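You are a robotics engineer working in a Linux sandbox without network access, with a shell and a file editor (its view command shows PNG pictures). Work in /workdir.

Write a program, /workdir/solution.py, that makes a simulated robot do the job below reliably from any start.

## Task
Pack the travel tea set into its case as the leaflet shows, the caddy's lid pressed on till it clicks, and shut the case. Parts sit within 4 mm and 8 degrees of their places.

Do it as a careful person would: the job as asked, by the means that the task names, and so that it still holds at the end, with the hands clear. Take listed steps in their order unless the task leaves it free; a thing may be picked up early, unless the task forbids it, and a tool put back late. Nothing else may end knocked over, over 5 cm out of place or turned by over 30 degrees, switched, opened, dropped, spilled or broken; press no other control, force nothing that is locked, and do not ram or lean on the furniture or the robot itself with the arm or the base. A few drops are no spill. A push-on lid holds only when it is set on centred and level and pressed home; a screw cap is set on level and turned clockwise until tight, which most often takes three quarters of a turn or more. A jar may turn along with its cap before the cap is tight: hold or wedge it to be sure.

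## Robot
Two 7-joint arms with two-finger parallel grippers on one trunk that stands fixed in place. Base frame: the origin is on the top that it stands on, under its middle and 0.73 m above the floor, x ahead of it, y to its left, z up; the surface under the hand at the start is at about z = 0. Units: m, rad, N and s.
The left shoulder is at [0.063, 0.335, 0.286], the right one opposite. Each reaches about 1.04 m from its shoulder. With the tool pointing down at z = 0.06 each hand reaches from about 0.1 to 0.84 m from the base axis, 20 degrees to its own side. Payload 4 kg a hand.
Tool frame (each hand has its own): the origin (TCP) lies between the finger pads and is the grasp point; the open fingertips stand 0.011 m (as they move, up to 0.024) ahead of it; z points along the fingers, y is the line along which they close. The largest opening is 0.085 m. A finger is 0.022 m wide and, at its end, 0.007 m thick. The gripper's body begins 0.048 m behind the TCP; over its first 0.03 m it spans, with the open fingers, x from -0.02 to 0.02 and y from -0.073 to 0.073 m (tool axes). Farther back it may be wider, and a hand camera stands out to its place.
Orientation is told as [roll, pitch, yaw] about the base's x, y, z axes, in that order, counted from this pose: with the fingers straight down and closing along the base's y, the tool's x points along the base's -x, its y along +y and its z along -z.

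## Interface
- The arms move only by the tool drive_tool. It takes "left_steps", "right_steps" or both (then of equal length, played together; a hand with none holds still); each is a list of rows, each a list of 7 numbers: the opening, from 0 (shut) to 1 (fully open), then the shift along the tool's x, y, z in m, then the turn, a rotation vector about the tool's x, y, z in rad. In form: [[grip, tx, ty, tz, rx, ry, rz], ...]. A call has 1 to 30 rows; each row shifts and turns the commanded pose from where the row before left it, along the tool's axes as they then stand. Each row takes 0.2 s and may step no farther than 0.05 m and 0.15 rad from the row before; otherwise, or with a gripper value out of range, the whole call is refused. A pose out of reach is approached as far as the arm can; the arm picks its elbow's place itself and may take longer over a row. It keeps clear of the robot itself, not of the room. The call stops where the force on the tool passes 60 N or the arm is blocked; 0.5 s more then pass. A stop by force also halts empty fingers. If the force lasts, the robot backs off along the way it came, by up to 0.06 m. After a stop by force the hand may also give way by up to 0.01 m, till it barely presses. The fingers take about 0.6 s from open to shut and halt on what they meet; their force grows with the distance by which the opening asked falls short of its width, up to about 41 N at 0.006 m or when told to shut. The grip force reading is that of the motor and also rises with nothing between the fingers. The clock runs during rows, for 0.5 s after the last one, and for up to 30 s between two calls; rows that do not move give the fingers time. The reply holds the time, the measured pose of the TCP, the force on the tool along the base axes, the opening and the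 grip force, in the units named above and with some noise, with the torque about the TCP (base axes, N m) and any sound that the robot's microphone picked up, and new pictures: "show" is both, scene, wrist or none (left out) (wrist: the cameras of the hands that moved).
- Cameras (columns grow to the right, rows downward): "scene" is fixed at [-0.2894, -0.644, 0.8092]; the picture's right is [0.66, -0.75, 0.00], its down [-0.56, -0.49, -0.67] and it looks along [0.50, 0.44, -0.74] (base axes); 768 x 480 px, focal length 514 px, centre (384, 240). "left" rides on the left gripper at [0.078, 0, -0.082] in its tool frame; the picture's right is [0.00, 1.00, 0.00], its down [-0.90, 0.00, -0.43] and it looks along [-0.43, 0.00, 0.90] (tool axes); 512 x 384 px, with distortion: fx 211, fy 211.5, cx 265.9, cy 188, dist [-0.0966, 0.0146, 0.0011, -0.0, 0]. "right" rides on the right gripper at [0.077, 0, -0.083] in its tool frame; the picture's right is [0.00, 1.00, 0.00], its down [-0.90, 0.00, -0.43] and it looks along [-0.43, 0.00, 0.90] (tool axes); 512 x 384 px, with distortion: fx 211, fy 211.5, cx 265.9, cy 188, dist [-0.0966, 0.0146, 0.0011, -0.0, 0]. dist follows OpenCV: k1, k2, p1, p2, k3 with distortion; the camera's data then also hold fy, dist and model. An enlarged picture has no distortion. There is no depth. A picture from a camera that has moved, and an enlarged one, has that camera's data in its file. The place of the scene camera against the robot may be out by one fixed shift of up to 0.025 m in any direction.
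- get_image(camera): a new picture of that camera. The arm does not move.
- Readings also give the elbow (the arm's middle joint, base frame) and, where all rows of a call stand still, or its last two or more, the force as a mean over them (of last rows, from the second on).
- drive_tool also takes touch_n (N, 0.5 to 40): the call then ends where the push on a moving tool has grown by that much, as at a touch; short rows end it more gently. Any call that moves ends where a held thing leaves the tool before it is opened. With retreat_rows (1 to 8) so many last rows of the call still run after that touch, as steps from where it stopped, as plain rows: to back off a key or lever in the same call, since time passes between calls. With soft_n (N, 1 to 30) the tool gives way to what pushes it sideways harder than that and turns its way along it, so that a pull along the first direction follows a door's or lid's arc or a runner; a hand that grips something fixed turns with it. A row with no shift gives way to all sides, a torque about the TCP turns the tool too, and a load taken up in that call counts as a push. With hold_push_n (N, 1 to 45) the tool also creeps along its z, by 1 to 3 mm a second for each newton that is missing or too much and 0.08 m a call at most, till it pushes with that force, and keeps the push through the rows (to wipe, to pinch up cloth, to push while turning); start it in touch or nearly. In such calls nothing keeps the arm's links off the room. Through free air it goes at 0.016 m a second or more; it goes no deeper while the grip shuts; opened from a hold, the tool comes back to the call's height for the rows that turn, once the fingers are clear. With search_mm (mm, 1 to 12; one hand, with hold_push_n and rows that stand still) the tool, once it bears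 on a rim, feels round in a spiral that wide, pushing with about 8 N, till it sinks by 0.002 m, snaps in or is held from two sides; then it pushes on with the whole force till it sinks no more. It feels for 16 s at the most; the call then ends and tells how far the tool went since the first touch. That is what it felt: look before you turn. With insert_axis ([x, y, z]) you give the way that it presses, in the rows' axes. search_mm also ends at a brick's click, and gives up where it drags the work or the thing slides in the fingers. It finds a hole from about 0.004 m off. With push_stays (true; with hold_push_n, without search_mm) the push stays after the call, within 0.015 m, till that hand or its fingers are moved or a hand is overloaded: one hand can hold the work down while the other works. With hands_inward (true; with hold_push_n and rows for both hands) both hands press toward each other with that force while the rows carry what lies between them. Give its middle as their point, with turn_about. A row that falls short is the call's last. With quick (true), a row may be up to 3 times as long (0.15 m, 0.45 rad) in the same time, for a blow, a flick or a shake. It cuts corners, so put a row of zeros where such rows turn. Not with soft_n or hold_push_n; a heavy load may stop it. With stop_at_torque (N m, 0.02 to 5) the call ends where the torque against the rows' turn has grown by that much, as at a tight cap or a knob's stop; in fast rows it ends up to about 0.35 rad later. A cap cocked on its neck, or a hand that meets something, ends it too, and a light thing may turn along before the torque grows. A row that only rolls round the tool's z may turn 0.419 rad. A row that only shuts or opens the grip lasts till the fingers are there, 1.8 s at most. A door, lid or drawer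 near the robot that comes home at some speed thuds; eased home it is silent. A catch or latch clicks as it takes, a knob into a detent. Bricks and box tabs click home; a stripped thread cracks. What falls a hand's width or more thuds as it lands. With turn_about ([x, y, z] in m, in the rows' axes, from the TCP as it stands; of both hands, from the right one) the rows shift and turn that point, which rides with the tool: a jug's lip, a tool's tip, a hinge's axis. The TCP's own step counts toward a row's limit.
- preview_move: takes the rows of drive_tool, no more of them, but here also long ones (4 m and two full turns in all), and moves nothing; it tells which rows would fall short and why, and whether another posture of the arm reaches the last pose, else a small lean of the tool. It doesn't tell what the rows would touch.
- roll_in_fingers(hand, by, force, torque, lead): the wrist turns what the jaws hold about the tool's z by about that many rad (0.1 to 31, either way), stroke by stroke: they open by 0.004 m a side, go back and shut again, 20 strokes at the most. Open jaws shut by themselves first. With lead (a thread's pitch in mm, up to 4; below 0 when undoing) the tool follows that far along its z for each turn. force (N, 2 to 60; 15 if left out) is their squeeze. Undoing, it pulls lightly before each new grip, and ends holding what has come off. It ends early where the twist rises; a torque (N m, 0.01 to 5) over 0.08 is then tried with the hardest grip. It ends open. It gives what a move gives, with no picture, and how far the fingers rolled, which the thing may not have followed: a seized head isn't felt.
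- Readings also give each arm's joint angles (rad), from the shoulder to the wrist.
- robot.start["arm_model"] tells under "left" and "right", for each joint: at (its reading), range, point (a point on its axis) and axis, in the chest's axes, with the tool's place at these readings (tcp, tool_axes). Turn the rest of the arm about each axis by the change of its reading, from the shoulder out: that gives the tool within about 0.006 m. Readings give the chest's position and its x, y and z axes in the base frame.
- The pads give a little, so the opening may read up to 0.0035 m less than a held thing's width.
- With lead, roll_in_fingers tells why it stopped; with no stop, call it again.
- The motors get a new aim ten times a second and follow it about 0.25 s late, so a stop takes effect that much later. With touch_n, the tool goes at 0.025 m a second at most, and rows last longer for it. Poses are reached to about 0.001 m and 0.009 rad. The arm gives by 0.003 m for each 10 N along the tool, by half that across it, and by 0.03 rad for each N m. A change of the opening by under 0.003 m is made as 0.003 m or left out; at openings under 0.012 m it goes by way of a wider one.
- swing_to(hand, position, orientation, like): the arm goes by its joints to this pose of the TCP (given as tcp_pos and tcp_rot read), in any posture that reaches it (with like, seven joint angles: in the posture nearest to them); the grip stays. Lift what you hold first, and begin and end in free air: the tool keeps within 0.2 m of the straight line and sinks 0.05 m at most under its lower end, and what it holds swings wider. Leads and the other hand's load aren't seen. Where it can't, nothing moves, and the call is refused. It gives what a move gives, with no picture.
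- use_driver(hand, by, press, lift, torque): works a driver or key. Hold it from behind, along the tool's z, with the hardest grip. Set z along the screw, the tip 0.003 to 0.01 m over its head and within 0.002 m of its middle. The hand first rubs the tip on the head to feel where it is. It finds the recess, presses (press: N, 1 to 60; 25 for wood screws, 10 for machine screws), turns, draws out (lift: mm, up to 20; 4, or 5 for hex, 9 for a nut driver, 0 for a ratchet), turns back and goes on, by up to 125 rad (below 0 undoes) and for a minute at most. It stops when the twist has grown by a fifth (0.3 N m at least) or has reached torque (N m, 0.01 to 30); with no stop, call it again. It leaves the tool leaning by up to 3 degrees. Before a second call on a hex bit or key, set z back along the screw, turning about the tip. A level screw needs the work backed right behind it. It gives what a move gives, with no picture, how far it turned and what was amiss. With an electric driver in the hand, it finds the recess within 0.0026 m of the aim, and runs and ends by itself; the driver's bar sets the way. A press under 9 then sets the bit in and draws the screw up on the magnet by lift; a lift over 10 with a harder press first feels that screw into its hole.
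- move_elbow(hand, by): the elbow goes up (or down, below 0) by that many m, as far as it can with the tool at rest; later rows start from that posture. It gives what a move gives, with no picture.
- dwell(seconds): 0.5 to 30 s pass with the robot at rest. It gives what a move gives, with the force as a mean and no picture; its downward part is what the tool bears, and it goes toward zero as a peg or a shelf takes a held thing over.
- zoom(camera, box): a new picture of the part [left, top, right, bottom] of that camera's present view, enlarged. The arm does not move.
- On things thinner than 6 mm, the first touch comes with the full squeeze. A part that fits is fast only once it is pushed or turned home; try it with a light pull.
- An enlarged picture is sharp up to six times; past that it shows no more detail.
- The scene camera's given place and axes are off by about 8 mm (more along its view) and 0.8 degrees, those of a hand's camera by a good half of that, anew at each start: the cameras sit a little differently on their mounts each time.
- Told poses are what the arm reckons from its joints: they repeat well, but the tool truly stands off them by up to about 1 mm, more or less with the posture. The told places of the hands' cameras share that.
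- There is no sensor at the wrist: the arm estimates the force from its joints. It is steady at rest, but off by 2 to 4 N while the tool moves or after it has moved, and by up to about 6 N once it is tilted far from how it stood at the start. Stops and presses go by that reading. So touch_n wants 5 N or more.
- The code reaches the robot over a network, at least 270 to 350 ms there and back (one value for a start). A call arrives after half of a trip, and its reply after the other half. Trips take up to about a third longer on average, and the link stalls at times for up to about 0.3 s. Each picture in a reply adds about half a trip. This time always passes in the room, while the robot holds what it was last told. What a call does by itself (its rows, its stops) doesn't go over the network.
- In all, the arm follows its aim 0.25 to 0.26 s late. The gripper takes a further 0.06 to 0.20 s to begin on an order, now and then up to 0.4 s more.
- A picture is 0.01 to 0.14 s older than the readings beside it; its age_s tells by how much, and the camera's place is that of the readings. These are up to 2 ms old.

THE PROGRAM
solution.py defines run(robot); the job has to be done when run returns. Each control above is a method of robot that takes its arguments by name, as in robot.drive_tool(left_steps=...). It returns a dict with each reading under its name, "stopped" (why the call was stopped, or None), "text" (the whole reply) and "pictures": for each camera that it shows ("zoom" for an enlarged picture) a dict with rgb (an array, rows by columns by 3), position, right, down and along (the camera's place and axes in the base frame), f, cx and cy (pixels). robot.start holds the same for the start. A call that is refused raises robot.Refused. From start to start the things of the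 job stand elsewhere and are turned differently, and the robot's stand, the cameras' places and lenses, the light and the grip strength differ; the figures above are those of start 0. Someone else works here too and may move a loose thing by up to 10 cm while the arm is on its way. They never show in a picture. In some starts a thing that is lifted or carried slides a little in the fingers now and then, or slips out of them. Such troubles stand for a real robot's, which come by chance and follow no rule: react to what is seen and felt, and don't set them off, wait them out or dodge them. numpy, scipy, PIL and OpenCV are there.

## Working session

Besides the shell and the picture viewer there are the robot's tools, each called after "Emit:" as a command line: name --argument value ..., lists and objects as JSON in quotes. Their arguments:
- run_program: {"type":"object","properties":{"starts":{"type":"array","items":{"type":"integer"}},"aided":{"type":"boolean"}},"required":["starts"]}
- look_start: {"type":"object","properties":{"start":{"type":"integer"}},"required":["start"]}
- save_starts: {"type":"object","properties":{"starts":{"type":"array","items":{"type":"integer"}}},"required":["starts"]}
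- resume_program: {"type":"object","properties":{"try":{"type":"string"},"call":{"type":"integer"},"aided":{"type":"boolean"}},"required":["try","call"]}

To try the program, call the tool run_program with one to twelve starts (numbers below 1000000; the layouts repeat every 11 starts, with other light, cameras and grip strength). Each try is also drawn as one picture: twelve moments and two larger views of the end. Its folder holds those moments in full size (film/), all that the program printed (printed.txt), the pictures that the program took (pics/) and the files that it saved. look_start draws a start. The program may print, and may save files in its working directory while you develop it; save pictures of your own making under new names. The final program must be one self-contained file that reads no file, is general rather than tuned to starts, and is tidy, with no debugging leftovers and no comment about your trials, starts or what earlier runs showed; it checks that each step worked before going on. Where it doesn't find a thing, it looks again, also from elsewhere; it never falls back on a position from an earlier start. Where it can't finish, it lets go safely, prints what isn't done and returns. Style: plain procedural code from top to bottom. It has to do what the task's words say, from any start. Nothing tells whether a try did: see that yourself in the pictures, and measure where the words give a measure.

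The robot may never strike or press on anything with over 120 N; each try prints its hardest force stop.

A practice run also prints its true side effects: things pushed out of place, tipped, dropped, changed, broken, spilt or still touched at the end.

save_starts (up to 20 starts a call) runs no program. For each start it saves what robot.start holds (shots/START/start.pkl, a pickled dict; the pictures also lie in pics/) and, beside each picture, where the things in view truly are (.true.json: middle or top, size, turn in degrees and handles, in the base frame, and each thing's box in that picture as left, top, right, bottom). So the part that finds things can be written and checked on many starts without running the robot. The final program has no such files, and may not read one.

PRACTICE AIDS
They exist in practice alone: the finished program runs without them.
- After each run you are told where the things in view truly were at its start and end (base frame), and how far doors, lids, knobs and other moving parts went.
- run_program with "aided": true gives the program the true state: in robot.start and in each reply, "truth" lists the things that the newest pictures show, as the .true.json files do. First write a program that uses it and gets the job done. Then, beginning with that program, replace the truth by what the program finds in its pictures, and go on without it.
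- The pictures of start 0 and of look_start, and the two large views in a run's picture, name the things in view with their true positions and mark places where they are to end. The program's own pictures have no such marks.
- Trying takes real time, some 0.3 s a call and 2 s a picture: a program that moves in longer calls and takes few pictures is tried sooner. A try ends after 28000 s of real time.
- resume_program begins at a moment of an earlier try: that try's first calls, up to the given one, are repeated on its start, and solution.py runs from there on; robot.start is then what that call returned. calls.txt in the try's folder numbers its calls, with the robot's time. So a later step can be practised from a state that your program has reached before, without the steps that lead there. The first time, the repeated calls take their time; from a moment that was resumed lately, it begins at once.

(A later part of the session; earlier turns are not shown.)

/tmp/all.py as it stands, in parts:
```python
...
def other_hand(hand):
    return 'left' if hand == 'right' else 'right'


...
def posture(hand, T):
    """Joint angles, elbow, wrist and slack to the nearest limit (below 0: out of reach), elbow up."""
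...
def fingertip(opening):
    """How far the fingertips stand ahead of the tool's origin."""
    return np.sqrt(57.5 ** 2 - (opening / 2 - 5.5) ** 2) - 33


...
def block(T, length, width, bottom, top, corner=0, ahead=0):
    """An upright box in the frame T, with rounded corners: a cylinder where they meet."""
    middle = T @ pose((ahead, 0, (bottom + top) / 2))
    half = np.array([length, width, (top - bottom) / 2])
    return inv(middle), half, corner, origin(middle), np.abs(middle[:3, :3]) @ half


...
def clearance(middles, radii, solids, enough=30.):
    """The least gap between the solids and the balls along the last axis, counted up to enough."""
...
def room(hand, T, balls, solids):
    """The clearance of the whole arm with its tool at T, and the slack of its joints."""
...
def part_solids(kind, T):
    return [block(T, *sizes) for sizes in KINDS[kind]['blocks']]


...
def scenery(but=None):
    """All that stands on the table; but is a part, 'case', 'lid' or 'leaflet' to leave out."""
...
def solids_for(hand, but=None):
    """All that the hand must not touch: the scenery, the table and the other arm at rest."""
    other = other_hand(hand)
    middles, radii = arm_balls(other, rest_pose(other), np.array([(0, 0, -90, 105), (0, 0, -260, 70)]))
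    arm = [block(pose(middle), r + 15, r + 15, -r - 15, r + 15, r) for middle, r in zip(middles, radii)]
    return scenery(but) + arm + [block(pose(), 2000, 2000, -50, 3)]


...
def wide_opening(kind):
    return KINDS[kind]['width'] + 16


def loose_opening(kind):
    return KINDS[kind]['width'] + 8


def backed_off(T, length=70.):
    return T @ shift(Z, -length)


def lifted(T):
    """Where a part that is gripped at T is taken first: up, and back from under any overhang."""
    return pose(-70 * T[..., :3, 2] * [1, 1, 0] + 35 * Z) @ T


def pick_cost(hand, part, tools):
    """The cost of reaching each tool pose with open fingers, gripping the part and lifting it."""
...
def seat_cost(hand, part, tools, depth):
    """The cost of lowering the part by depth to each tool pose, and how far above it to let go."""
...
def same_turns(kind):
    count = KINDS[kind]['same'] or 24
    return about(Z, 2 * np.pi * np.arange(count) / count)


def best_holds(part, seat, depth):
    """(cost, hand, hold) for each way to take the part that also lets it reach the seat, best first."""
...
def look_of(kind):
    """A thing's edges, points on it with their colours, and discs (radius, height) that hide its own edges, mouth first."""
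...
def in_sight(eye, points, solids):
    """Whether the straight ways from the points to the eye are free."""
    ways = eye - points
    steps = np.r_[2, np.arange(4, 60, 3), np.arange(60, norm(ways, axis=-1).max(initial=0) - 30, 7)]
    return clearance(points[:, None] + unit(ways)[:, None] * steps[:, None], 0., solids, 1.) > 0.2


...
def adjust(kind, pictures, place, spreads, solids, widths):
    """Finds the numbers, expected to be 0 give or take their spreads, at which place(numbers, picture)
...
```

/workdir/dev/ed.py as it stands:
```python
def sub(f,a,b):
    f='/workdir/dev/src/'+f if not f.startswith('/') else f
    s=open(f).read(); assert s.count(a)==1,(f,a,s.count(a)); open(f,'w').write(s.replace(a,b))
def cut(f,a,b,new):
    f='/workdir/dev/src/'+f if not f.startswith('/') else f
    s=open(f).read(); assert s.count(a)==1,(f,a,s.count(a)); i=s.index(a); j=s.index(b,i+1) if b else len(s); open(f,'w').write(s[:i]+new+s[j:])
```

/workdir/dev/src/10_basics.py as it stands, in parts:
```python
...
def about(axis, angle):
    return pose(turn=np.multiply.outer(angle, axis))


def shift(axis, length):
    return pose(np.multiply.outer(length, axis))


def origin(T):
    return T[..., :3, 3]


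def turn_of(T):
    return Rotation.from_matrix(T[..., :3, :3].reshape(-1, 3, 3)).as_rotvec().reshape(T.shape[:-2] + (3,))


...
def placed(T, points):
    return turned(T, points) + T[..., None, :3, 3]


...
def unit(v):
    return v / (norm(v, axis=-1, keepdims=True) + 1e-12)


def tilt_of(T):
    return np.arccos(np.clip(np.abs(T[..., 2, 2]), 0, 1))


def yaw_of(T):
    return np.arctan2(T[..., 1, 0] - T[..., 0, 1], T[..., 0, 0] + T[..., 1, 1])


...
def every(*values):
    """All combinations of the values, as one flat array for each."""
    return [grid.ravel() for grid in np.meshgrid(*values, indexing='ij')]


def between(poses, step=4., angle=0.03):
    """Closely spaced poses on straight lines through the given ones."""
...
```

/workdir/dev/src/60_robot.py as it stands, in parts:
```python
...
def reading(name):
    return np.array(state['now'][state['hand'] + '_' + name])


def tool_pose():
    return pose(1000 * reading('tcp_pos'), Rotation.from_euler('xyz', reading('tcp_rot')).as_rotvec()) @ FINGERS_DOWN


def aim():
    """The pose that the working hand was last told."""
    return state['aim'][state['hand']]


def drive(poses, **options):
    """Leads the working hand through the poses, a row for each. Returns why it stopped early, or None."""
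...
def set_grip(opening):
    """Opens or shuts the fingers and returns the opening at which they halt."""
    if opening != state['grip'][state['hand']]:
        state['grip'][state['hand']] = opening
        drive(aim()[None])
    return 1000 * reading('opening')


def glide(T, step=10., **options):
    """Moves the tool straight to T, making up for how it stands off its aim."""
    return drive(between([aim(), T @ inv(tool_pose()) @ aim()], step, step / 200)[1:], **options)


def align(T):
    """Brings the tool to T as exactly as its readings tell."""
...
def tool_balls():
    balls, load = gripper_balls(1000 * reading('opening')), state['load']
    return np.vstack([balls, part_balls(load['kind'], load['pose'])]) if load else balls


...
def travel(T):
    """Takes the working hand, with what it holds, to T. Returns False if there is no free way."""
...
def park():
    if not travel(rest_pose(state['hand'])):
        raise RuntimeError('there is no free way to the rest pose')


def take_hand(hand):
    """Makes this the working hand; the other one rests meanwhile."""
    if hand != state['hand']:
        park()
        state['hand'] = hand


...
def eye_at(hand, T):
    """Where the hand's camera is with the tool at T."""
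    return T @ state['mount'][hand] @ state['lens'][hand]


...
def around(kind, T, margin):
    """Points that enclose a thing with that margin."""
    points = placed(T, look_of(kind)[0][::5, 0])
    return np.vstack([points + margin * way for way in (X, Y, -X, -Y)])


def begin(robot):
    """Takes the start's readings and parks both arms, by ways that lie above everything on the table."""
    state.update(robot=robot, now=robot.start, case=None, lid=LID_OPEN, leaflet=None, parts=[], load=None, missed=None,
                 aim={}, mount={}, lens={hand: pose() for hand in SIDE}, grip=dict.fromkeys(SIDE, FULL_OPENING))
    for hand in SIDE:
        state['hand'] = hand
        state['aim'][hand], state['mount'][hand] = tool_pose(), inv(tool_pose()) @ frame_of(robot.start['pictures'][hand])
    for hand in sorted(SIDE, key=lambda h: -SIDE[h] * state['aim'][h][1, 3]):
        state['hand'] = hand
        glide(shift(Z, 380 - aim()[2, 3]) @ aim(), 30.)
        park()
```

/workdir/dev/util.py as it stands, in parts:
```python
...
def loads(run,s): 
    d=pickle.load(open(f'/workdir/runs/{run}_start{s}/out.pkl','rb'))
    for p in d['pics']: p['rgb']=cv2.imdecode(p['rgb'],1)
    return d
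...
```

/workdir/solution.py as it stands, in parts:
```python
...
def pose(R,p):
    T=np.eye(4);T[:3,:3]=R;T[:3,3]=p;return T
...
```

```bash
cd /workdir/dev; python - <<'E'
from ed import *
sub('60_robot.py',"glide(shift(Z, 380 - aim()[2, 3]) @ aim(), 30.)","glide(shift(Z, max(320 - aim()[2, 3], 0)) @ aim(), 30.)")
E
cat > src/70_survey.py <<'E'
# ---------------------------------------------------------------- looking about

def viewpoints(hand, target, nearest, farthest, count=1500):
    """Free tool poses from which the hand's camera has the target before it, with their clearance."""
    dice = np.random.default_rng(0)
    turns = (about(Z, dice.uniform(-np.pi, np.pi, count)) @ about(X, dice.uniform(-0.4, 0.4, count))
             @ about(Y, dice.uniform(-0.6, 0.6, count)) @ FINGERS_DOWN)
    rays = unit(np.c_[dice.uniform(-0.4, 0.4, count), dice.uniform(-0.5, -0.1, count), np.ones(count)])
    spots = eye_at(hand, turns) @ pose(rays * dice.uniform(nearest, farthest, (count, 1)))
    tools = pose(target - origin(spots)) @ turns
    gaps, slack = room(hand, tools, tool_balls(), solids_for(hand))
    return tools[(gaps > 28) & (slack > 0.25)]


def in_view(hand, tools, points, solids):
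    """For each tool pose, which of the points the camera sees well, clear of the fingers."""
    eyes = eye_at(hand, tools)
    x, y, z = np.moveaxis(placed(inv(eyes), points), -1, 0)
    seen = (np.abs(x) < 0.85 * z) & (y > -0.8 * z) & (y < 0.08 * z)
    for k, eye in enumerate(eyes):
        seen[k, seen[k]] = in_sight(origin(eye), points[seen[k]], solids)
    return seen


def detour(hand, tools):
    """How far the arm's joints have to turn to reach each tool pose."""
    return np.abs(posture(hand, tools)[0] - posture(hand, state['aim'][hand])[0]).max(-1) + 3 * (hand != state['hand'])


def calibrate(hand):
    """Measures how the hand's camera sits on its mount, from views of the case from several sides."""
    take_hand(hand)
    case, solids, pictures = state['case'], scenery('case'), []
    spreads = np.array([10, 10, 0.05, 3, 3, 3, 0.006, 0.006, 0.006])

    def case_at(numbers):
        return case @ pose((*numbers[:2], 0), numbers[2] * Z)

    def place(numbers, picture):
        return inv(picture['eye'] @ pose(numbers[3:6], numbers[6:])) @ case_at(numbers)

    points = look_of('case')[0][::20, 0]
    tools = np.vstack([viewpoints(hand, origin(case), *span)[:100] for span in ((210, 330), (330, 620))])
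    seen = in_view(hand, tools, placed(case, points), solids)
    tools, seen = tools[seen.mean(1) > 0.7], seen[seen.mean(1) > 0.7]
    rays = np.array([unit(placed(place(numbers, dict(eye=tools @ state['mount'][hand])), points))
                     for numbers in np.vstack([np.diag(spreads), np.zeros(9)])])
    slopes = (rays[:9] - rays[9]) * seen[..., None] / 0.003
    gains, known = np.einsum('itpc,jtpc->tij', slopes, slopes), np.eye(9)
    untried = np.ones(len(tools), bool)
    while untried.any() and len(pictures) < 5:
        best = np.argmax(np.where(untried, np.linalg.slogdet(known + gains)[1] - 0.1 * detour(hand, tools), -np.inf))
        untried[best] = False
        if travel(tools[best]):
            pictures.append(look(around('case', case, 15)))
            known = known + gains[best]
    numbers, score, _ = adjust('case', pictures, place, spreads, solids, (14, 7, 3, 1, 1)) if pictures else (0, 0, 0)
    print('CAL', hand, len(pictures), np.round(numbers * np.array([1,1,1e3,1,1,1,1e3,1e3,1e3]), 1), round(score, 2))
    if score > 0.45:
        state['lens'][hand], state['case'] = pose(numbers[3:6], numbers[6:]), case_at(numbers)
    return score > 0.45


E
cat > src/80_pack.py <<'E'
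# ---------------------------------------------------------------- packing

def forget(part):
    state['parts'] = [other for other in state['parts'] if other is not part]


def measure(part, pictures, spreads, widths=(7, 3, 1)):
    """Refines a standing part's pose. Returns False, leaving it as it was, if the pictures don't show it there."""
    middle = part['pose'] @ shift(Z, KINDS[part['kind']]['blocks'][0][3] / 2)
    T, score, shown = fit(part['kind'], pictures, part['pose'], spreads, scenery(part), widths, middle)
    note('measure', part['kind'], pictures, T, part['pose'], score, shown)
    if score > 0.45:
        part['pose'] = T
    return score > 0.45


def held_solids():
    return part_solids(state['load']['kind'], tool_pose() @ state['load']['pose']) if state['load'] else []


def measure_case(pictures):
    """Refines the case's pose as the working hand sees it; what is packed moves along."""
    old = state['case']
    level = pose(origin(old) * [1, 1, 0], yaw_of(old) * Z)
    case, score, shown = fit('case', pictures, level, (4, 4, 1, 0.003, 0.003, 0.02), scenery('case') + held_solids())
    note('case', 'case', pictures, case, old, score, shown)
    if score > 0.45:
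        state['case'] = case
        for part in state['packed'].values():
            part['pose'] = case @ inv(old) @ part['pose']
    return score > 0.45


def measure_load(picture):
    """Refines how the held part sits between the fingers."""
    load, tool = state['load'], tool_pose()
    pads = tool @ shift(Z, fingertip(KINDS[load['kind']]['width']) - 6)
    spreads = (3, 0.5, 3, 0.03, 0.1, 0.06)
    T, score, shown = fit(load['kind'], [picture], tool @ load['pose'], spreads, [], (7, 3, 1, 1), pads)
    note('load', load['kind'], [picture], T, tool @ load['pose'], score, shown)
    if score > 0.45:
        load['pose'] = inv(tool) @ T
    return score > 0.45


def seat_of(number):
    """Where the step's part is to stand, and how far it goes in below the rim."""
    _, spot, rim, host = STEPS[number]
    seat = state['case'] @ pose(spot)
    if host is not None:
        seat = pose((origin(state['packed'][host]['pose']) - origin(seat)) * [1, 1, 0]) @ seat
    return seat, rim - spot[2]


def grasp(part, hold):
    """Takes the part from where the hand stands backed off from it, and lifts it."""
    kind, tool = part['kind'], part['pose'] @ hold
    glide(backed_off(tool, 35))
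    met = glide(tool, 5., touch_n=10)
    if met or abs(set_grip(0) - KINDS[kind]['width']) > 4:
        set_grip(wide_opening(kind))
        glide(backed_off(tool))
        raise RuntimeError(f'the {kind} could not be gripped')
    forget(part)
    centred = inv(tool_pose()) @ part['pose']
    state['load'] = dict(kind=kind, pose=shift(Y, -(centred @ hold)[1, 3]) @ centred)
    glide(shift(Z, 4) @ tool, 4.)
    glide(lifted(tool))


def fetch(number):
    """Picks up a part for this step, by the hold that best suits its seat."""
    kind, (seat, depth) = STEPS[number][0], seat_of(number)
    loose = [part for part in state['parts'] if part['kind'] == kind and not part['packed']]
    ways = sorted([(*way, part) for part in loose for way in best_holds(part, seat, depth)], key=lambda way: way[0])
    if not ways or ways[0][0] > 14:
        ways = sorted(ways + [(cost + 12, *way, part) for part in loose for cost, *way in best_holds(part, None, 0)],
                      key=lambda way: way[0])
    for cost, hand, hold, part in ways[:12]:
        take_hand(hand)
        set_grip(wide_opening(kind))
        expected = part['pose']
        print('FETCH', kind, hand, round(cost, 1), round(np.degrees(tilt_of(expected @ hold))))
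        if travel(backed_off(expected @ hold)):
            if not measure(part, [look(around(kind, expected, 14))], (5, 5, 2, 0.06, 0.06, 0.1)):
                forget(part)
                state['missed'] = origin(expected)
                raise RuntimeError(f'the {kind} is not where it was')
            if np.isfinite(pick_cost(hand, part, (part['pose'] @ hold)[None])[0]):
                grasp(part, hold)
            return
    raise RuntimeError(f'there is no way to take the {kind}')


def hover(seats, depth):
    """Carries the held part to above the best of these seats; returns the seat's number, or None."""
    load, hand = state['load'], state['hand']
    tools = seats @ inv(load['pose'])
    costs = seat_cost(hand, load, tools, depth)[0] + 0.2 * detour(hand, tools)
    for best in np.argsort(costs)[:4]:
        if np.isfinite(costs[best]) and travel(shift(Z, depth + 16) @ tools[best]):
            return best
    return None


def let_go(packed):
    """Opens the fingers, backs off, and returns the part as it was left."""
    kind, tool = state['load']['kind'], tool_pose()
    part = dict(kind=kind, pose=tool @ state['load']['pose'], packed=packed)
    state['parts'].append(part)
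    state['load'] = None
    set_grip(loose_opening(kind))
    glide(backed_off(tool, 20), 5.)
    glide(backed_off(tool))
    return part


def lower(seat, depth):
    """Lowers the held part into its seat. Returns False, with the part lifted again, if it catches."""
    load = state['load']
    tool = seat @ inv(load['pose'])
    drop = seat_cost(state['hand'], load, tool[None], depth)[1][0]
    align(shift(Z, depth + 5) @ tool)
    met = glide(shift(Z, drop + 0.5) @ tool, 2.5, touch_n=8)
    left = tool_pose()[2, 3] - tool[2, 3] - drop
    print('LOWER', load['kind'], 'drop', drop, 'left', round(left, 1), met and met[:40], np.round(origin(tool_pose()) - origin(tool), 1), reading('wrist_force'))
    if left > 3 and load['kind'] != 'caddy lid':
        glide(shift(Z, depth + 16) @ tool)
        return False
    if load['kind'] == 'caddy lid':
        return press_lid(tool)
    return True


def press_lid(tool):
    for k in range(8):
        glide(shift(Z, -2) @ tool_pose(), 1.)
        call('dwell', seconds=0.5)
        print('PRESS', np.round(origin(tool_pose()) - origin(tool), 1), reading('wrist_force'), [t for t in state['log'][-2:] if 'click' in t or 'ound' in t])
        if reading('wrist_force')[2] > 45:
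            break
    glide(shift(Z, 1) @ tool)
    return True


def deliver(number):
    """Puts the held part into its seat and checks that it sits there."""
    kind, host = STEPS[number][0], state['packed'].get(STEPS[number][3])
    seat, depth = seat_of(number)
    turns = same_turns(kind)
    best = hover(seat @ turns, depth)
    if best is None:
        return set_aside(number)
    load = state['load']
    for _ in range(3):
        close = look(np.vstack([around(kind, T, 10) for T in (seat @ turns[best], tool_pose() @ load['pose'])]))
        if not measure_load(close):
            raise RuntimeError(f'the {kind} has shifted in the fingers')
        if not measure_case([close, look(around('case', state['case'], 10))]):
            raise RuntimeError('the case is not where it was')
        if host:
            T, score, shown = fit(host['kind'], [close], host['pose'], (1, 1, 0.1, 0.005, 0.005, 0.01), scenery(host) + held_solids(), (3, 1))
            note('host', host['kind'], [close], T, host['pose'], score, shown)
        seat = seat_of(number)[0]
        if lower(seat @ turns[best], depth):
            break
    else:
        raise RuntimeError(f'the {kind} does not go into its seat')
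    part = let_go(True)
    part['pose'] = seat @ turns[best]
    picture = look(around(kind, part['pose'], 40))
    measure_case([picture, look(around('case', state['case'], 10))])
    measure(part, [picture], (1.5, 1.5, 1.5, 0.03, 0.03, 0.05))
    off = inv(state['case'] @ pose(STEPS[number][1]) @ turns[best]) @ part['pose']
    print('SEATED', kind, np.round(origin(off), 1), np.round(np.degrees(turn_of(off)), 1))
    state['packed'][number] = part


def set_aside(number):
    """Stands the held part on a free place from which it can be taken by a better hold."""
    load, (seat, depth) = state['load'], seat_of(number)
    here, spots = origin(tool_pose()), np.array(state['plain'])
    spots = spots[clearance((spots + 40 * Z)[:, None], 0., scenery(), 75.) >= 75]
    turns = about(Z, yaw_of(seat) + np.arange(24) * np.pi / 12)
    found = []
    while len(spots) and len(found) < 24 and not any(cost < 8 for cost, _ in found):
        spot = spots[np.argmin(norm(spots - here, axis=1) + norm(spots - origin(seat), axis=1))]
        spots = spots[norm(spots - spot, axis=1) > 70]
        places = pose(spot) @ turns
        costs = seat_cost(state['hand'], load, places @ inv(load['pose']), 8)[0]
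        groups = np.arange(24).reshape(6 if KINDS[load['kind']]['same'] else 1, -1)
        for k in [group[np.argmin(costs[group])] for group in groups if np.isfinite(costs[group]).any()]:
            ways = best_holds(dict(load, pose=places[k]), seat, depth)
            found.append((costs[k] + ways[0][0] if ways else np.inf, places[k]))
    for cost, place in sorted(found, key=lambda way: way[0])[:5]:
        if hover(place[None], 8) is not None:
            print('ASIDE', round(cost, 1), origin(place))
            measure_load(look(around(load['kind'], tool_pose() @ load['pose'], 12)))
            tool = place @ inv(load['pose'])
            align(shift(Z, 14) @ tool)
            glide(shift(Z, 0.3) @ tool, 2.5, touch_n=7)
            let_go(False)
            return
    raise RuntimeError(f"there is no free place for the {load['kind']}")


E
cat > dev_log.py <<'E'
# ---- dev
import pickle, json, time as _time
np.set_printoptions(precision=2, suppress=True, linewidth=200)
NAMES={'little clay pot':('pot',23.5),'infuser basket':('infuser',16),'clay pot lid':('pot lid',12.2),'glass tea pitcher':('pitcher',31),'small tea caddy':('caddy',28),'caddy lid':('caddy lid',8),'small clay cup':('cup',16),'bamboo tea scoop':('scoop',7.5)}
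state['log']=[]; _notes=[]; _calls=[0]
_call=call
def call(control, **arguments):
    r=_call(control, **arguments); _calls[0]+=1
    state['log'].append(r['text'])
    with open('texts.txt','a') as f: f.write(f'#{_calls[0]} {control} '+json.dumps({k:(len(v) if k.endswith('steps') else v) for k,v in arguments.items()})+'\n'+r['text'].split('truth')[0]+'\n')
    return r
_look=look
def look(points):
    p=_look(points); p['tool']=tool_pose(); p['opening']=1000*reading('opening'); p['truth']=state['now'].get('truth'); p['call']=_calls[0]; _pics.append(p); p['id']=len(_pics)-1
    return p
_pics=[]
def note(what,kind,pictures,T,before,score,shown):
    d=inv(before)@T
    print('  ',what,kind,'#%d'%_calls[0],'pic',[p['id'] for p in pictures],origin(d).round(1),np.degrees(turn_of(d)).round(1),'score %.2f shown %.2f'%(score,shown))
    _notes.append(dict(what=what,kind=kind,pics=[p['id'] for p in pictures],T=T,before=before,score=score,state=pickle.dumps({k:state.get(k) for k in('case','lid','leaflet','parts','load','lens','hand','packed','mount','aim','grip')})))
def dump():
    pickle.dump(dict(notes=_notes,pics=[dict(p,rgb=cv2.imencode('.png',p['rgb'].astype(np.uint8))[1]) for p in _pics]),open('out.pkl','wb'))
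def load_truth(tr):
    bs=[t for t in tr if 'board' in t['name']]
    boards=[pose(np.array(t['centre'])*1e3,Z*np.radians(t.get('yaw',0))) for t in bs]
    state['parts']=[]
    for t in tr:
        c=np.array(t['centre'])*1e3;yaw=np.radians(t.get('yaw',0))
        if t['name']=='travel tea case': state['case']=pose(c*[1,1,0],Z*yaw)
        elif 'leaflet' in t['name']: state['leaflet']=pose(c*[1,1,0],Z*yaw)@shift(Y,-96.5)
        elif t['name'] in NAMES:
            k,h=NAMES[t['name']];i=np.argmin([norm(origin(b)-c) for b in boards]);b=boards[i]
            l=origin(inv(b)@pose(c));a=np.argmax(np.abs(l[:2])-np.array(bs[i]['size'][:2])*500);out=b[:3,a]*np.sign(l[a])
            state['parts'].append(dict(kind=k,pose=pose(c,np.cross(Z,out)*np.radians(t.get('tilt',0)))@about(Z,yaw)@shift(Z,-h),packed=False))
    x,y=every(np.arange(120,480,20.),np.arange(-640,340,20.));P=np.c_[x,y,0*x]
    g=np.min([gap(P+4*Z,block(b,t['size'][0]*500,t['size'][1]*500,-500,500)) for b,t in zip(boards,bs)],0)
    P[:,2]=8*(g<0);state['plain']=list(P[np.abs(g)>35])
E
cat > dev_run1.py <<'E'
LAY=json.loads(r'''@@LAY@@''')
def run(robot):
    try:
        begin(robot); state['packed']={}
        s=np.array(robot.start['left_tcp_pos']+robot.start['right_tcp_pos'])
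        k=min(LAY,key=lambda k:norm(s-LAY[k]['s'])); print('layout',k,norm(s-LAY[k]['s']))
        load_truth(LAY[k]['things'])
        for hand in (state['hand'],other_hand(state['hand'])): calibrate(hand)
        for number in range(len(STEPS)):
            for attempt in range(5):
                try:
                    if state['load'] is None: fetch(number)
                    if state['load']: deliver(number)
                except RuntimeError as e:
                    print('HITCH #%d'%_calls[0],e); raise
                if number in state['packed']: break
        park()
    except RuntimeError: pass
    finally:
        dump(); print('done',len(state['packed']),'t',state['now']['time_s'],'calls',_calls[0],'pics',len(_pics))
E
python - <<'E'
import json
L=json.load(open('layouts.json'))
o={k:dict(s=v['start']['left_tcp_pos']+v['start']['right_tcp_pos'],things=[{a:t[a] for a in('name','centre','yaw','tilt','size') if a in t} for t in v['things']]) for k,v in L.items()}
json.dump(o,open('lay.json','w'))
E
cat > build.sh <<'E'
#!/bin/bash
# usage: build.sh [dev files...]  -> solution.py
cd /workdir/dev
cat src/*.py "$@" > /workdir/solution.py
python - <<'P'
import ast
s=open('/workdir/solution.py').read().replace('@@LAY@@',open('/workdir/dev/lay.json').read());ast.parse(s);open('/workdir/solution.py','w').write(s);print(s.count('\n'),'lines')
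P
E
./build.sh dev_log.py dev_run1.py
```

```text
1307 lines
```

Emit:
run_program --starts '[9]' --aided true

```text
start 9: the program ran to its end; ended at 71 s after 25 calls; force stops 0; side effects: set case lid is still touched; picture: runs/012_start9/film.png
truly, at the start (base frame, m): travel tea case middle [0.282, -0.137, 0.015], turned -92.0 degrees; little clay pot middle [0.409, 0.235, 0.032], turned 174.0 degrees; infuser basket middle [0.461, 0.329, 0.021], turned -70.0 degrees; clay pot lid middle [0.217, 0.067, 0.012], turned -53.0 degrees; glass tea pitcher middle [0.422, -0.341, 0.039], turned -86.0 degrees; small tea caddy middle [0.433, -0.491, 0.036], turned 169.0 degrees; small clay cup middle [0.271, 0.328, 0.021], turned -76.0 degrees; small clay cup middle [0.249, 0.225, 0.024], turned 141.0 degrees; small clay cup middle [0.254, -0.343, 0.024], turned -86.0 degrees; small clay cup middle [0.349, -0.357, 0.024], turned 146.0 degrees; bamboo tea scoop middle [0.266, -0.49, 0.016], turned -93.0 degrees; caddy lid middle [0.354, -0.468, 0.016], turned -64.0 degrees; travel tea case lid middle [0.418, -0.142, 0.093], turned to 108.0 degrees (shut 0.0, open 108.0); second tea set board middle [0.346, -0.407, 0.004], turned -86.0 degrees; tea set leaflet middle [0.625, 0.256, 0.133], turned -92.0 degrees; first tea set board middle [0.337, 0.214, 0.004], turned -89.0 degrees
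truly, at the end (base frame, m): travel tea case middle [0.288, -0.13, 0.068], turned -78.0 degrees; little clay pot middle [0.409, 0.235, 0.032], turned 174.0 degrees; infuser basket middle [0.461, 0.329, 0.021], turned -70.0 degrees; clay pot lid middle [0.217, 0.067, 0.012], turned -53.0 degrees; glass tea pitcher middle [0.422, -0.341, 0.039], turned -86.0 degrees; small tea caddy middle [0.433, -0.491, 0.036], turned 169.0 degrees; small clay cup middle [0.271, 0.328, 0.021], turned -76.0 degrees; small clay cup middle [0.249, 0.225, 0.024], turned 141.0 degrees; small clay cup middle [0.254, -0.343, 0.024], turned -86.0 degrees; small clay cup middle [0.349, -0.357, 0.024], turned 146.0 degrees; bamboo tea scoop middle [0.266, -0.49, 0.016], turned -93.0 degrees; caddy lid middle [0.354, -0.468, 0.016], turned -64.0 degrees; travel tea case lid middle [0.441, -0.098, 0.062], turned to 108.0 degrees (shut 0.0, open 108.0); second tea set board middle [0.346, -0.407, 0.004], turned -86.0 degrees; first tea set board middle [0.337, 0.214, 0.004], turned -89.0 degrees; tea set leaflet middle [0.625, 0.256, 0.133], turned -92.0 degrees
truly, parts that move: travel tea case lid turns from 0 (shut) to 108 (open) degrees: 108 at the start, 108 to 108 on the way, 108 at the end
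layout 2 0.14498220580471247
done 0 t 71.2 calls 25 pics 4
```

```bash
cd /workdir/dev; python - <<'E'
from ed import *
sub('/workdir/dev/dev_run1.py',"""        s=np.array(robot.start['left_tcp_pos']+robot.start['right_tcp_pos'])
        k=min(LAY,key=lambda k:norm(s-LAY[k]['s'])); print('layout',k,norm(s-LAY[k]['s']))
""","""        miss=lambda k:max(min([norm(np.subtract(t['centre'],u['centre'])) for u in LAY[k]['things'] if u['name']==t['name']] or [0]) for t in robot.start['truth'])
        k=min(LAY,key=miss); print('layout',k,miss(k))
""")
E
./build.sh dev_log.py dev_run1.py
```

```text
1307 lines
```

Emit:
run_program --starts '[9]' --aided true

```text
start 9: the program ran to its end; ended at 266 s after 135 calls; force stops 0; side effects: none; picture: runs/013_start9/film.png
truly, at the start (base frame, m): travel tea case middle [0.282, -0.137, 0.015], turned -92.0 degrees; little clay pot middle [0.409, 0.235, 0.032], turned 174.0 degrees; infuser basket middle [0.461, 0.329, 0.021], turned -70.0 degrees; clay pot lid middle [0.217, 0.067, 0.012], turned -53.0 degrees; glass tea pitcher middle [0.422, -0.341, 0.039], turned -86.0 degrees; small tea caddy middle [0.433, -0.491, 0.036], turned 169.0 degrees; small clay cup middle [0.271, 0.328, 0.021], turned -76.0 degrees; small clay cup middle [0.249, 0.225, 0.024], turned 141.0 degrees; small clay cup middle [0.254, -0.343, 0.024], turned -86.0 degrees; small clay cup middle [0.349, -0.357, 0.024], turned 146.0 degrees; bamboo tea scoop middle [0.266, -0.49, 0.016], turned -93.0 degrees; caddy lid middle [0.354, -0.468, 0.016], turned -64.0 degrees; travel tea case lid middle [0.418, -0.142, 0.093], turned to 108.0 degrees (shut 0.0, open 108.0); second tea set board middle [0.346, -0.407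, 0.004], turned -86.0 degrees; tea set leaflet middle [0.625, 0.256, 0.133], turned -92.0 degrees; first tea set board middle [0.337, 0.214, 0.004], turned -89.0 degrees
truly, at the end (base frame, m): travel tea case middle [0.282, -0.137, 0.015], turned -92.0 degrees; little clay pot middle [0.311, -0.068, 0.032], turned -93.0 degrees; infuser basket middle [0.31, -0.066, 0.041], turned -166.0 degrees; clay pot lid middle [0.31, -0.067, 0.062], turned -78.0 degrees; glass tea pitcher middle [0.422, -0.341, 0.039], turned -86.0 degrees; small tea caddy middle [0.433, -0.491, 0.036], turned 169.0 degrees; small clay cup middle [0.271, 0.328, 0.021], turned -76.0 degrees; small clay cup middle [0.249, 0.225, 0.024], turned 141.0 degrees; small clay cup middle [0.254, -0.343, 0.024], turned -86.0 degrees; small clay cup middle [0.349, -0.357, 0.024], turned 146.0 degrees; bamboo tea scoop middle [0.266, -0.49, 0.016], turned -93.0 degrees; caddy lid middle [0.354, -0.468, 0.016], turned -64.0 degrees
truly, parts that move: travel tea case lid turns from 0 (shut) to 108 (open) degrees: 108 at the start, 108 to 108 on the way, 108 at the end
.1 0.1 0.1] score 0.85 shown 1.00
   case case #59 pic [11, 12] [-0.1 -0.2  0.5] [ 0.1  0.2 -0. ] score 0.78 shown 0.42
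LOWER pot drop 0.0 left 0.0 None [-0.9 -0.1  0. ] [-0.4  0.5 -0.4]
   case case #69 pic [13, 14] [-0.5  0.2  0.4] [ 0.   0.1 -0. ] score 0.78 shown 0.81
   measure pot #69 pic [13] [ 0.2 -0.3 -0.4] [ 0.7 -0.1 -0.5] score 0.82 shown 0.88
SEATED pot [ 0.7 -0.4 -1. ] [ 0.6 -0.2 -0.5]
FETCH infuser left 4.7 27
   measure infuser #76 pic [15] [-3.3 -4.1  0.7] [-14.4  10.7  -0.4] score 0.80 shown 1.00
   load infuser #85 pic [16] [-0.4  0.5  0.3] [ 1.3 -0.7 -0.2] score 0.90 shown 0.94
   case case #86 pic [16, 17] [ 0.7 -0.4 -0.6] [ 0.2 -0.2  0.1] score 0.78 shown 0.90
   host pot #86 pic [16] [-0.2  0.5  0. ] [-0.3 -0.   0.2] score 0.74 shown 0.52
LOWER infuser drop 7.0 left 19.2 stopped in row 7 (left hand): the force  [-0.2 -0.6 26.2] [0.5 0.  1. ]
   load infuser #93 pic [18] [ 0.5 -0.1 -0.2] [-0.2 -0.5 -0.1] score 0.90 shown 0.94
   case case #94 pic [18, 19] [ 0.1  0.2 -0.4] [-0.  -0.1  0. ] score 0.78 shown 0.89
   host pot #94 pic [18] [0.  0.4 0. ] [-0.2 -0.   0.3] score 0.74 shown 0.51
LOWER infuser drop 6.0 left 16.6 stopped in row 9 (left hand): the force  [-0.2 -1.  22.6] [ 0.5 -0.5  2.3]
   load infuser #101 pic [20] [-4.2  2.4  1.1] [ 4.1  8.5 -0.7] score 0.84 shown 0.95
   case case #102 pic [20, 21] [ 0.2 -0.4  0. ] [ 0.  0. -0.] score 0.79 shown 0.90
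   host pot #102 pic [20] [0.1 1.9 0. ] [-0.3  0.  -0.6] score 0.73 shown 0.54
LOWER infuser drop 9.0 left 0.7 None [-0.6 -0.1  9.7] [0.8 0.1 1.3]
   case case #112 pic [22, 23] [-0.4  0.2  0.9] [0.  0.4 0. ] score 0.79 shown 0.91
   measure infuser #112 pic [22] [0.3 0.1 0.3] [-0.2  0.  -0. ] score 0.92 shown 0.76
SEATED infuser [ 1.1  0.8 -1.1] [ 0.2 -0.1 -0. ]
FETCH pot lid left 1.8 8
   measure pot lid #115 pic [24] [ 0.  -0.1  0.1] [ 0.2 -0.   0.3] score 0.86 shown 1.00
   load pot lid #122 pic [25] [-0.2  0.  -0.1] [-0.6  0.2  0.6] score 0.87 shown 0.73
   case case #123 pic [25, 26] [ 0.5 -0.2 -0.4] [ 0. -0.  0.] score 0.65 shown 0.55
   host infuser #123 pic [25] [-0.1 -0.5  0. ] [ 0. -0. -0.] score 0.92 shown 0.35
LOWER pot lid drop 0.0 left 0.5 None [-0.3  0.1  0.5] [-0.8 -0.3 -0.1]
   case case #133 pic [27, 28] [-0.2  0.3  0.3] [0. 0. 0.] score 0.69 shown 0.62
   measure pot lid #133 pic [27] [-0.  -0.2 -0.8] [-0.4 -0.3  0. ] score 0.77 shown 1.00
SEATED pot lid [ 0.8 -1.4 -1.1] [-0.4 -0.3  0. ]
HITCH #135 the arm fell short of its aim
done 3 t 265.4 calls 135 pics 29
```

```bash
cd /workdir/runs/013_start9; head -20 printed.txt; ls . pics | head -20; sed -n '/^#60 /,/^#68 /p' texts.txt | cut -c1-900 | head -70; sed -n '/^#133 /,$p' texts.txt | cut -c1-600
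```

```text
layout 9 0.0
CAL left 5 [-0.2  0.6 -5.6 -1.3  1.9 -0.8 -0.7 -1.5 -1.9] 0.7
CAL right 5 [-0.6  0.4 -0.  -1.1  0.7 -3.8 -2.8  3.8 -6.4] 0.76
FETCH pot right 2.7 0
   measure pot #51 pic [10] [-1.5 -0.3 -0.2] [0.1 0.1 0.4] score 0.85 shown 1.00
   load pot #58 pic [11] [-0.1  0.4  0.6] [0.1 0.1 0.1] score 0.85 shown 1.00
   case case #59 pic [11, 12] [-0.1 -0.2  0.5] [ 0.1  0.2 -0. ] score 0.78 shown 0.42
LOWER pot drop 0.0 left 0.0 None [-0.9 -0.1  0. ] [-0.4  0.5 -0.4]
   case case #69 pic [13, 14] [-0.5  0.2  0.4] [ 0.   0.1 -0. ] score 0.78 shown 0.81
   measure pot #69 pic [13] [ 0.2 -0.3 -0.4] [ 0.7 -0.1 -0.5] score 0.82 shown 0.88
SEATED pot [ 0.7 -0.4 -1. ] [ 0.6 -0.2 -0.5]
FETCH infuser left 4.7 27
   measure infuser #76 pic [15] [-3.3 -4.1  0.7] [-14.4  10.7  -0.4] score 0.80 shown 1.00
   load infuser #85 pic [16] [-0.4  0.5  0.3] [ 1.3 -0.7 -0.2] score 0.90 shown 0.94
   case case #86 pic [16, 17] [ 0.7 -0.4 -0.6] [ 0.2 -0.2  0.1] score 0.78 shown 0.90
   host pot #86 pic [16] [-0.2  0.5  0. ] [-0.3 -0.   0.2] score 0.74 shown 0.52
LOWER infuser drop 7.0 left 19.2 stopped in row 7 (left hand): the force  [-0.2 -0.6 26.2] [0.5 0.  1. ]
   load infuser #93 pic [18] [ 0.5 -0.1 -0.2] [-0.2 -0.5 -0.1] score 0.90 shown 0.94
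   case case #94 pic [18, 19] [ 0.1  0.2 -0.4] [-0.  -0.1  0. ] score 0.78 shown 0.89
   host pot #94 pic [18] [0.  0.4 0. ] [-0.2 -0.   0.3] score 0.74 shown 0.51
.:
calls.txt
film
film.png
out.pkl
pics
printed.txt
solution.py
texts.txt

pics:
000_left.json
000_left.png
000_right.json
000_right.png
000_scene.json
000_scene.png
018_zoom.json
018_zoom.png
023_zoom.json
#60 drive_tool {"right_steps": 2}
time_s: 145.3
left_tcp_pos: [0.2629, 0.6495, 0.3804]
left_tcp_rot: [0.005, 0.002, -2.142]
left_wrist_force: [0.0, -0.9, -0.8]
left_moment: [0.13, -0.07, 0.04]
left_opening: 0.0853
left_finger_force: 0.1
left_joint angles: [-0.176, 0.215, 1.068, 1.48, -0.192, 1.557, 0.237]
left_elbow: [0.1521, 0.3551, 0.696]
right_tcp_pos: [0.3117, -0.0658, 0.0718]
right_tcp_rot: [0.002, 0.005, -1.609]
right_wrist_force: [-1.2, 1.2, -0.3]
right_moment: [0.0, -0.18, 0.06]
right_opening: 0.058
right_finger_force: 28.1
right_joint angles: [0.661, 0.524, -0.194, 2.1, 0.187, 0.531, 0.543]
right_elbow: [0.228, -0.2061, 0.6509]
right joints allow a turn about the tool's z of: [4.887, -3.491]
chest position: [-0.0001, 0.0002, 0.2858]
chest axes: [[1.0, 0.0, 0.0], [0.0, 1.0, 0.0], [0.0, 0.0, 1.0]]
#61 drive_tool {"right_steps": 1}
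time_s: 146.3
left_tcp_pos: [0.2629, 0.6495, 0.3804]
left_tcp_rot: [0.005, 0.002, -2.142]
left_wrist_force: [-0.1, -1.0, -0.8]
left_moment: [0.14, -0.07, 0.03]
left_opening: 0.0853
left_finger_force: 0.0
left_joint angles: [-0.176, 0.215, 1.068, 1.48, -0.192, 1.557, 0.237]
left_elbow: [0.1521, 0.3551, 0.696]
right_tcp_pos: [0.313, -0.065, 0.0719]
right_tcp_rot: [-0.003, 0.012, -1.611]
right_wrist_force: [-2.2, 1.2, -0.9]
right_moment: [0.02, -0.29, 0.09]
right_opening: 0.058
right_finger_force: 27.9
right_joint angles: [0.646, 0.525, -0.202, 2.096, 0.18, 0.531, 0.555]
right_elbow: [0.231, -0.208, 0.651]
right joints allow a turn about the tool's z of: [4.887, -3.491]
chest position: [-0.0001, 0.0002, 0.2858]
chest axes: [[1.0, 0.0, 0.0], [0.0, 1.0, 0.0], [0.0, 0.0, 1.0]]
#62 drive_tool {"right_steps": 1}
time_s: 147.4
left_tcp_pos: [0.2629, 0.6495, 0.3804]
left_tcp_rot: [0.005, 0.002, -2.142]
left_wrist_force: [-0.1, -0.9, -0.7]
left_moment: [0.13, -0.08, 0.03]
left_opening: 0.0853
left_finger_force: 0.0
left_joint angles: [-0.176, 0.215, 1.068, 1.48, -0.192, 1.557, 0.237]
left_elbow: [0.1521, 0.3551, 0.696]
right_tcp_pos: [0.3114, -0.065, 0.0719]
right_tcp_rot: [-0.011, 0.006, -1.609]
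right_wrist_force: [-2.0, 0.8, -1.4]
right_moment: [0.0, -0.28, 0.05]
right_opening: 0.058
right_finger_force: 27.8
right_joint angles: [0.648, 0.529, -0.204, 2.091, 0.176, 0.541, 0.555]
right_elbow: [0.232, -0.2068, 0.6499]
right joints allow a turn about the tool's z of: [4.887, -3.491]
chest position: [-0.0001, 0.0002, 0.2858]
chest axes: [[1.0, 0.0, 0.0], [0.0, 1.0, 0.0], [0.0, 0.0, 1.0]]
#63 drive_tool {"right_steps": 1}
time_s: 148.4
left_tcp_pos: [0.2629, 0.6495, 0.3804]
left_tcp_rot: [0.005, 0.002, -2.142]
left_wrist_force: [0.0, -1.0, -0.8]
left_moment: [0.14, -0.06, 0.03]
left_opening: 0.0853
#133 zoom {"camera": "left", "box": [111.83941254441598, 1.0, 388.07512775956, 208.17678641135802]}
1.63 times; it has an f, cx and cy of its own
#134 drive_tool {"left_steps": 11}
time_s: 262.2
left_tcp_pos: [0.3051, 0.219, 0.2489]
left_tcp_rot: [-0.009, -0.087, 2.389]
left_wrist_force: [-0.3, -1.1, -1.0]
left_moment: [0.18, 0.03, -0.01]
left_opening: 0.0227
left_finger_force: 0.0
left_joint angles: [0.892, 0.031, 0.45, 2.037, 0.023, 1.157, 0.302]
left_elbow: [0.0751, 0.321, 0.7059]
right_tcp_pos: [0.2676, -0.6488, 0.3787]
right_tcp_rot: [0.002, -0.002, 2.146]
right_wrist_force: [0.7, 1.0, 1.4]
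right_moment: [-0.06, 0.17, -0.06]
right_opening: 0.0662
right_finger_force: 0.0
right_joint angles: [-0.356, 0.183, 0.799, 1.473, -0.129, 1.541, 0.154]
right_elbow: [0.1331, -0.3651, 0.6991]
left joints allow a turn about the tool's z of: [2.618, -3.316]
chest position: [-0.0001, 0.0002, 0.2858]
chest axes: [[1.0, 0.0, 0.0], [0.0, 1.0, 0.0], [0.0, 0.0, 1.0]]
#135 drive_tool {"left_steps": 11}
time_s: 265.4
left_tcp_pos: [0.2187, 0.5298, 0.3374]
left_tcp_rot: [-0.007, -0.031, -2.77]
left_wrist_force: [0.8, -2.3, -1.7]
left_moment: [0.27, 0.23, -0.02]
left_opening: 0.0227
left_finger_force: 0.1
left_joint angles: [0.401, -0.297, 0.972, 1.888, 0.258, 1.459, 0.141]
left_elbow: [-0.045, 0.384, 0.6901]
right_tcp_pos: [0.2676, -0.6488, 0.3788]
right_tcp_rot: [0.002, -0.002, 2.146]
right_wrist_force: [0.7, 1.0, 1.5]
right_moment: [-0.05, 0.16, -0.07]
right_opening: 0.0662
right_finger_force: 0.1
right_joint angles: [-0.356, 0.183, 0.798, 1.473, -0.129, 1.541, 0.154]
right_elbow: [0.1331, -0.3651, 0.6991]
left joints allow a turn about the tool's z of: [3.84, -3.491]
chest position: [-0.0001, 0.0002, 0.2858]
chest axes: [[1.0, 0.0001, 0.0], [-0.0001, 1.0, 0.0], [0.0, 0.0, 1.0]]
```

View /workdir/runs/013_start9/film.png

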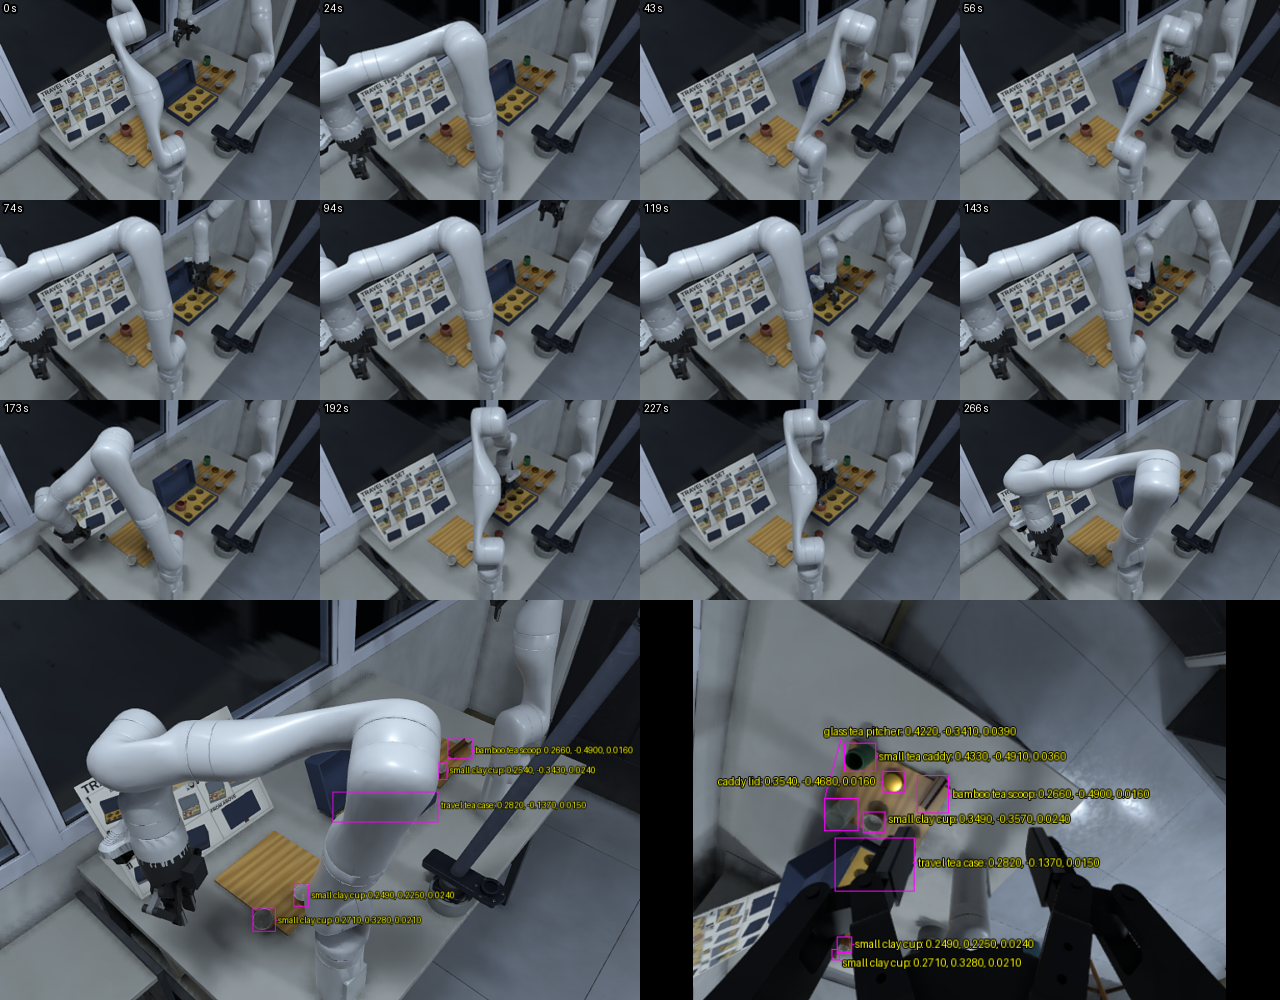

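```bash
cd /workdir/dev; cat > dev_x1.py <<'E'
def run(robot):
    begin(robot); state['packed']={}
    out=[]
    def rec(tag):
        e=tool_pose()@inv(aim())
        out.append((tag,aim(),tool_pose(),reading('joint angles'),reading('wrist_force'),state['now']['time_s']))
    take_hand('right')
    T=pose((330,-650,200),Z*2.0)@FINGERS_DOWN
    for name,T in (('A',T),('B',pose((300,-700,200),Z*1.0)@about(Y,0.3)@FINGERS_DOWN)):
        travel(T); rec(name+' arrive')
        for k in range(3): drive(aim()[None]); rec(name+' wait')
        for k in range(8): drive((shift(Z,-3)@aim())[None]); rec(name+' down3')
        for ax,n in ((X,'x'),(Y,'y')):
            for sg in (1,-1):
                for k in range(6): drive((shift(ax,0.3*sg)@aim())[None]); rec(name+' %s%+d'%(n,sg))
        for sg in (1,-1):
            for k in range(6): drive((aim()@about(X,0.003*sg))[None]); rec(name+' rx%+d'%sg)
        for k in range(3):
            drive(between([aim(),shift(Z,20)@aim()],10)[1:]); rec(name+' up20')
            drive(between([aim(),shift(Z,-10)@aim()],5)[1:]); rec(name+' down10')
            drive(between([aim(),shift(Z,-10)@aim()],2.5)[1:],touch_n=10); rec(name+' touch10')
    for tag,a,t,q,f,tt in out: print('%-10s'%tag,origin(a).round(1),'err',(origin(t)-origin(a)).round(1),(1e3*turn_of(t@inv(a))).round(0),(q*1e3).astype(int),f,tt)
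    print('x'*3000)
E
./build.sh dev_log.py dev_x1.py
```

```text
1310 lines
```

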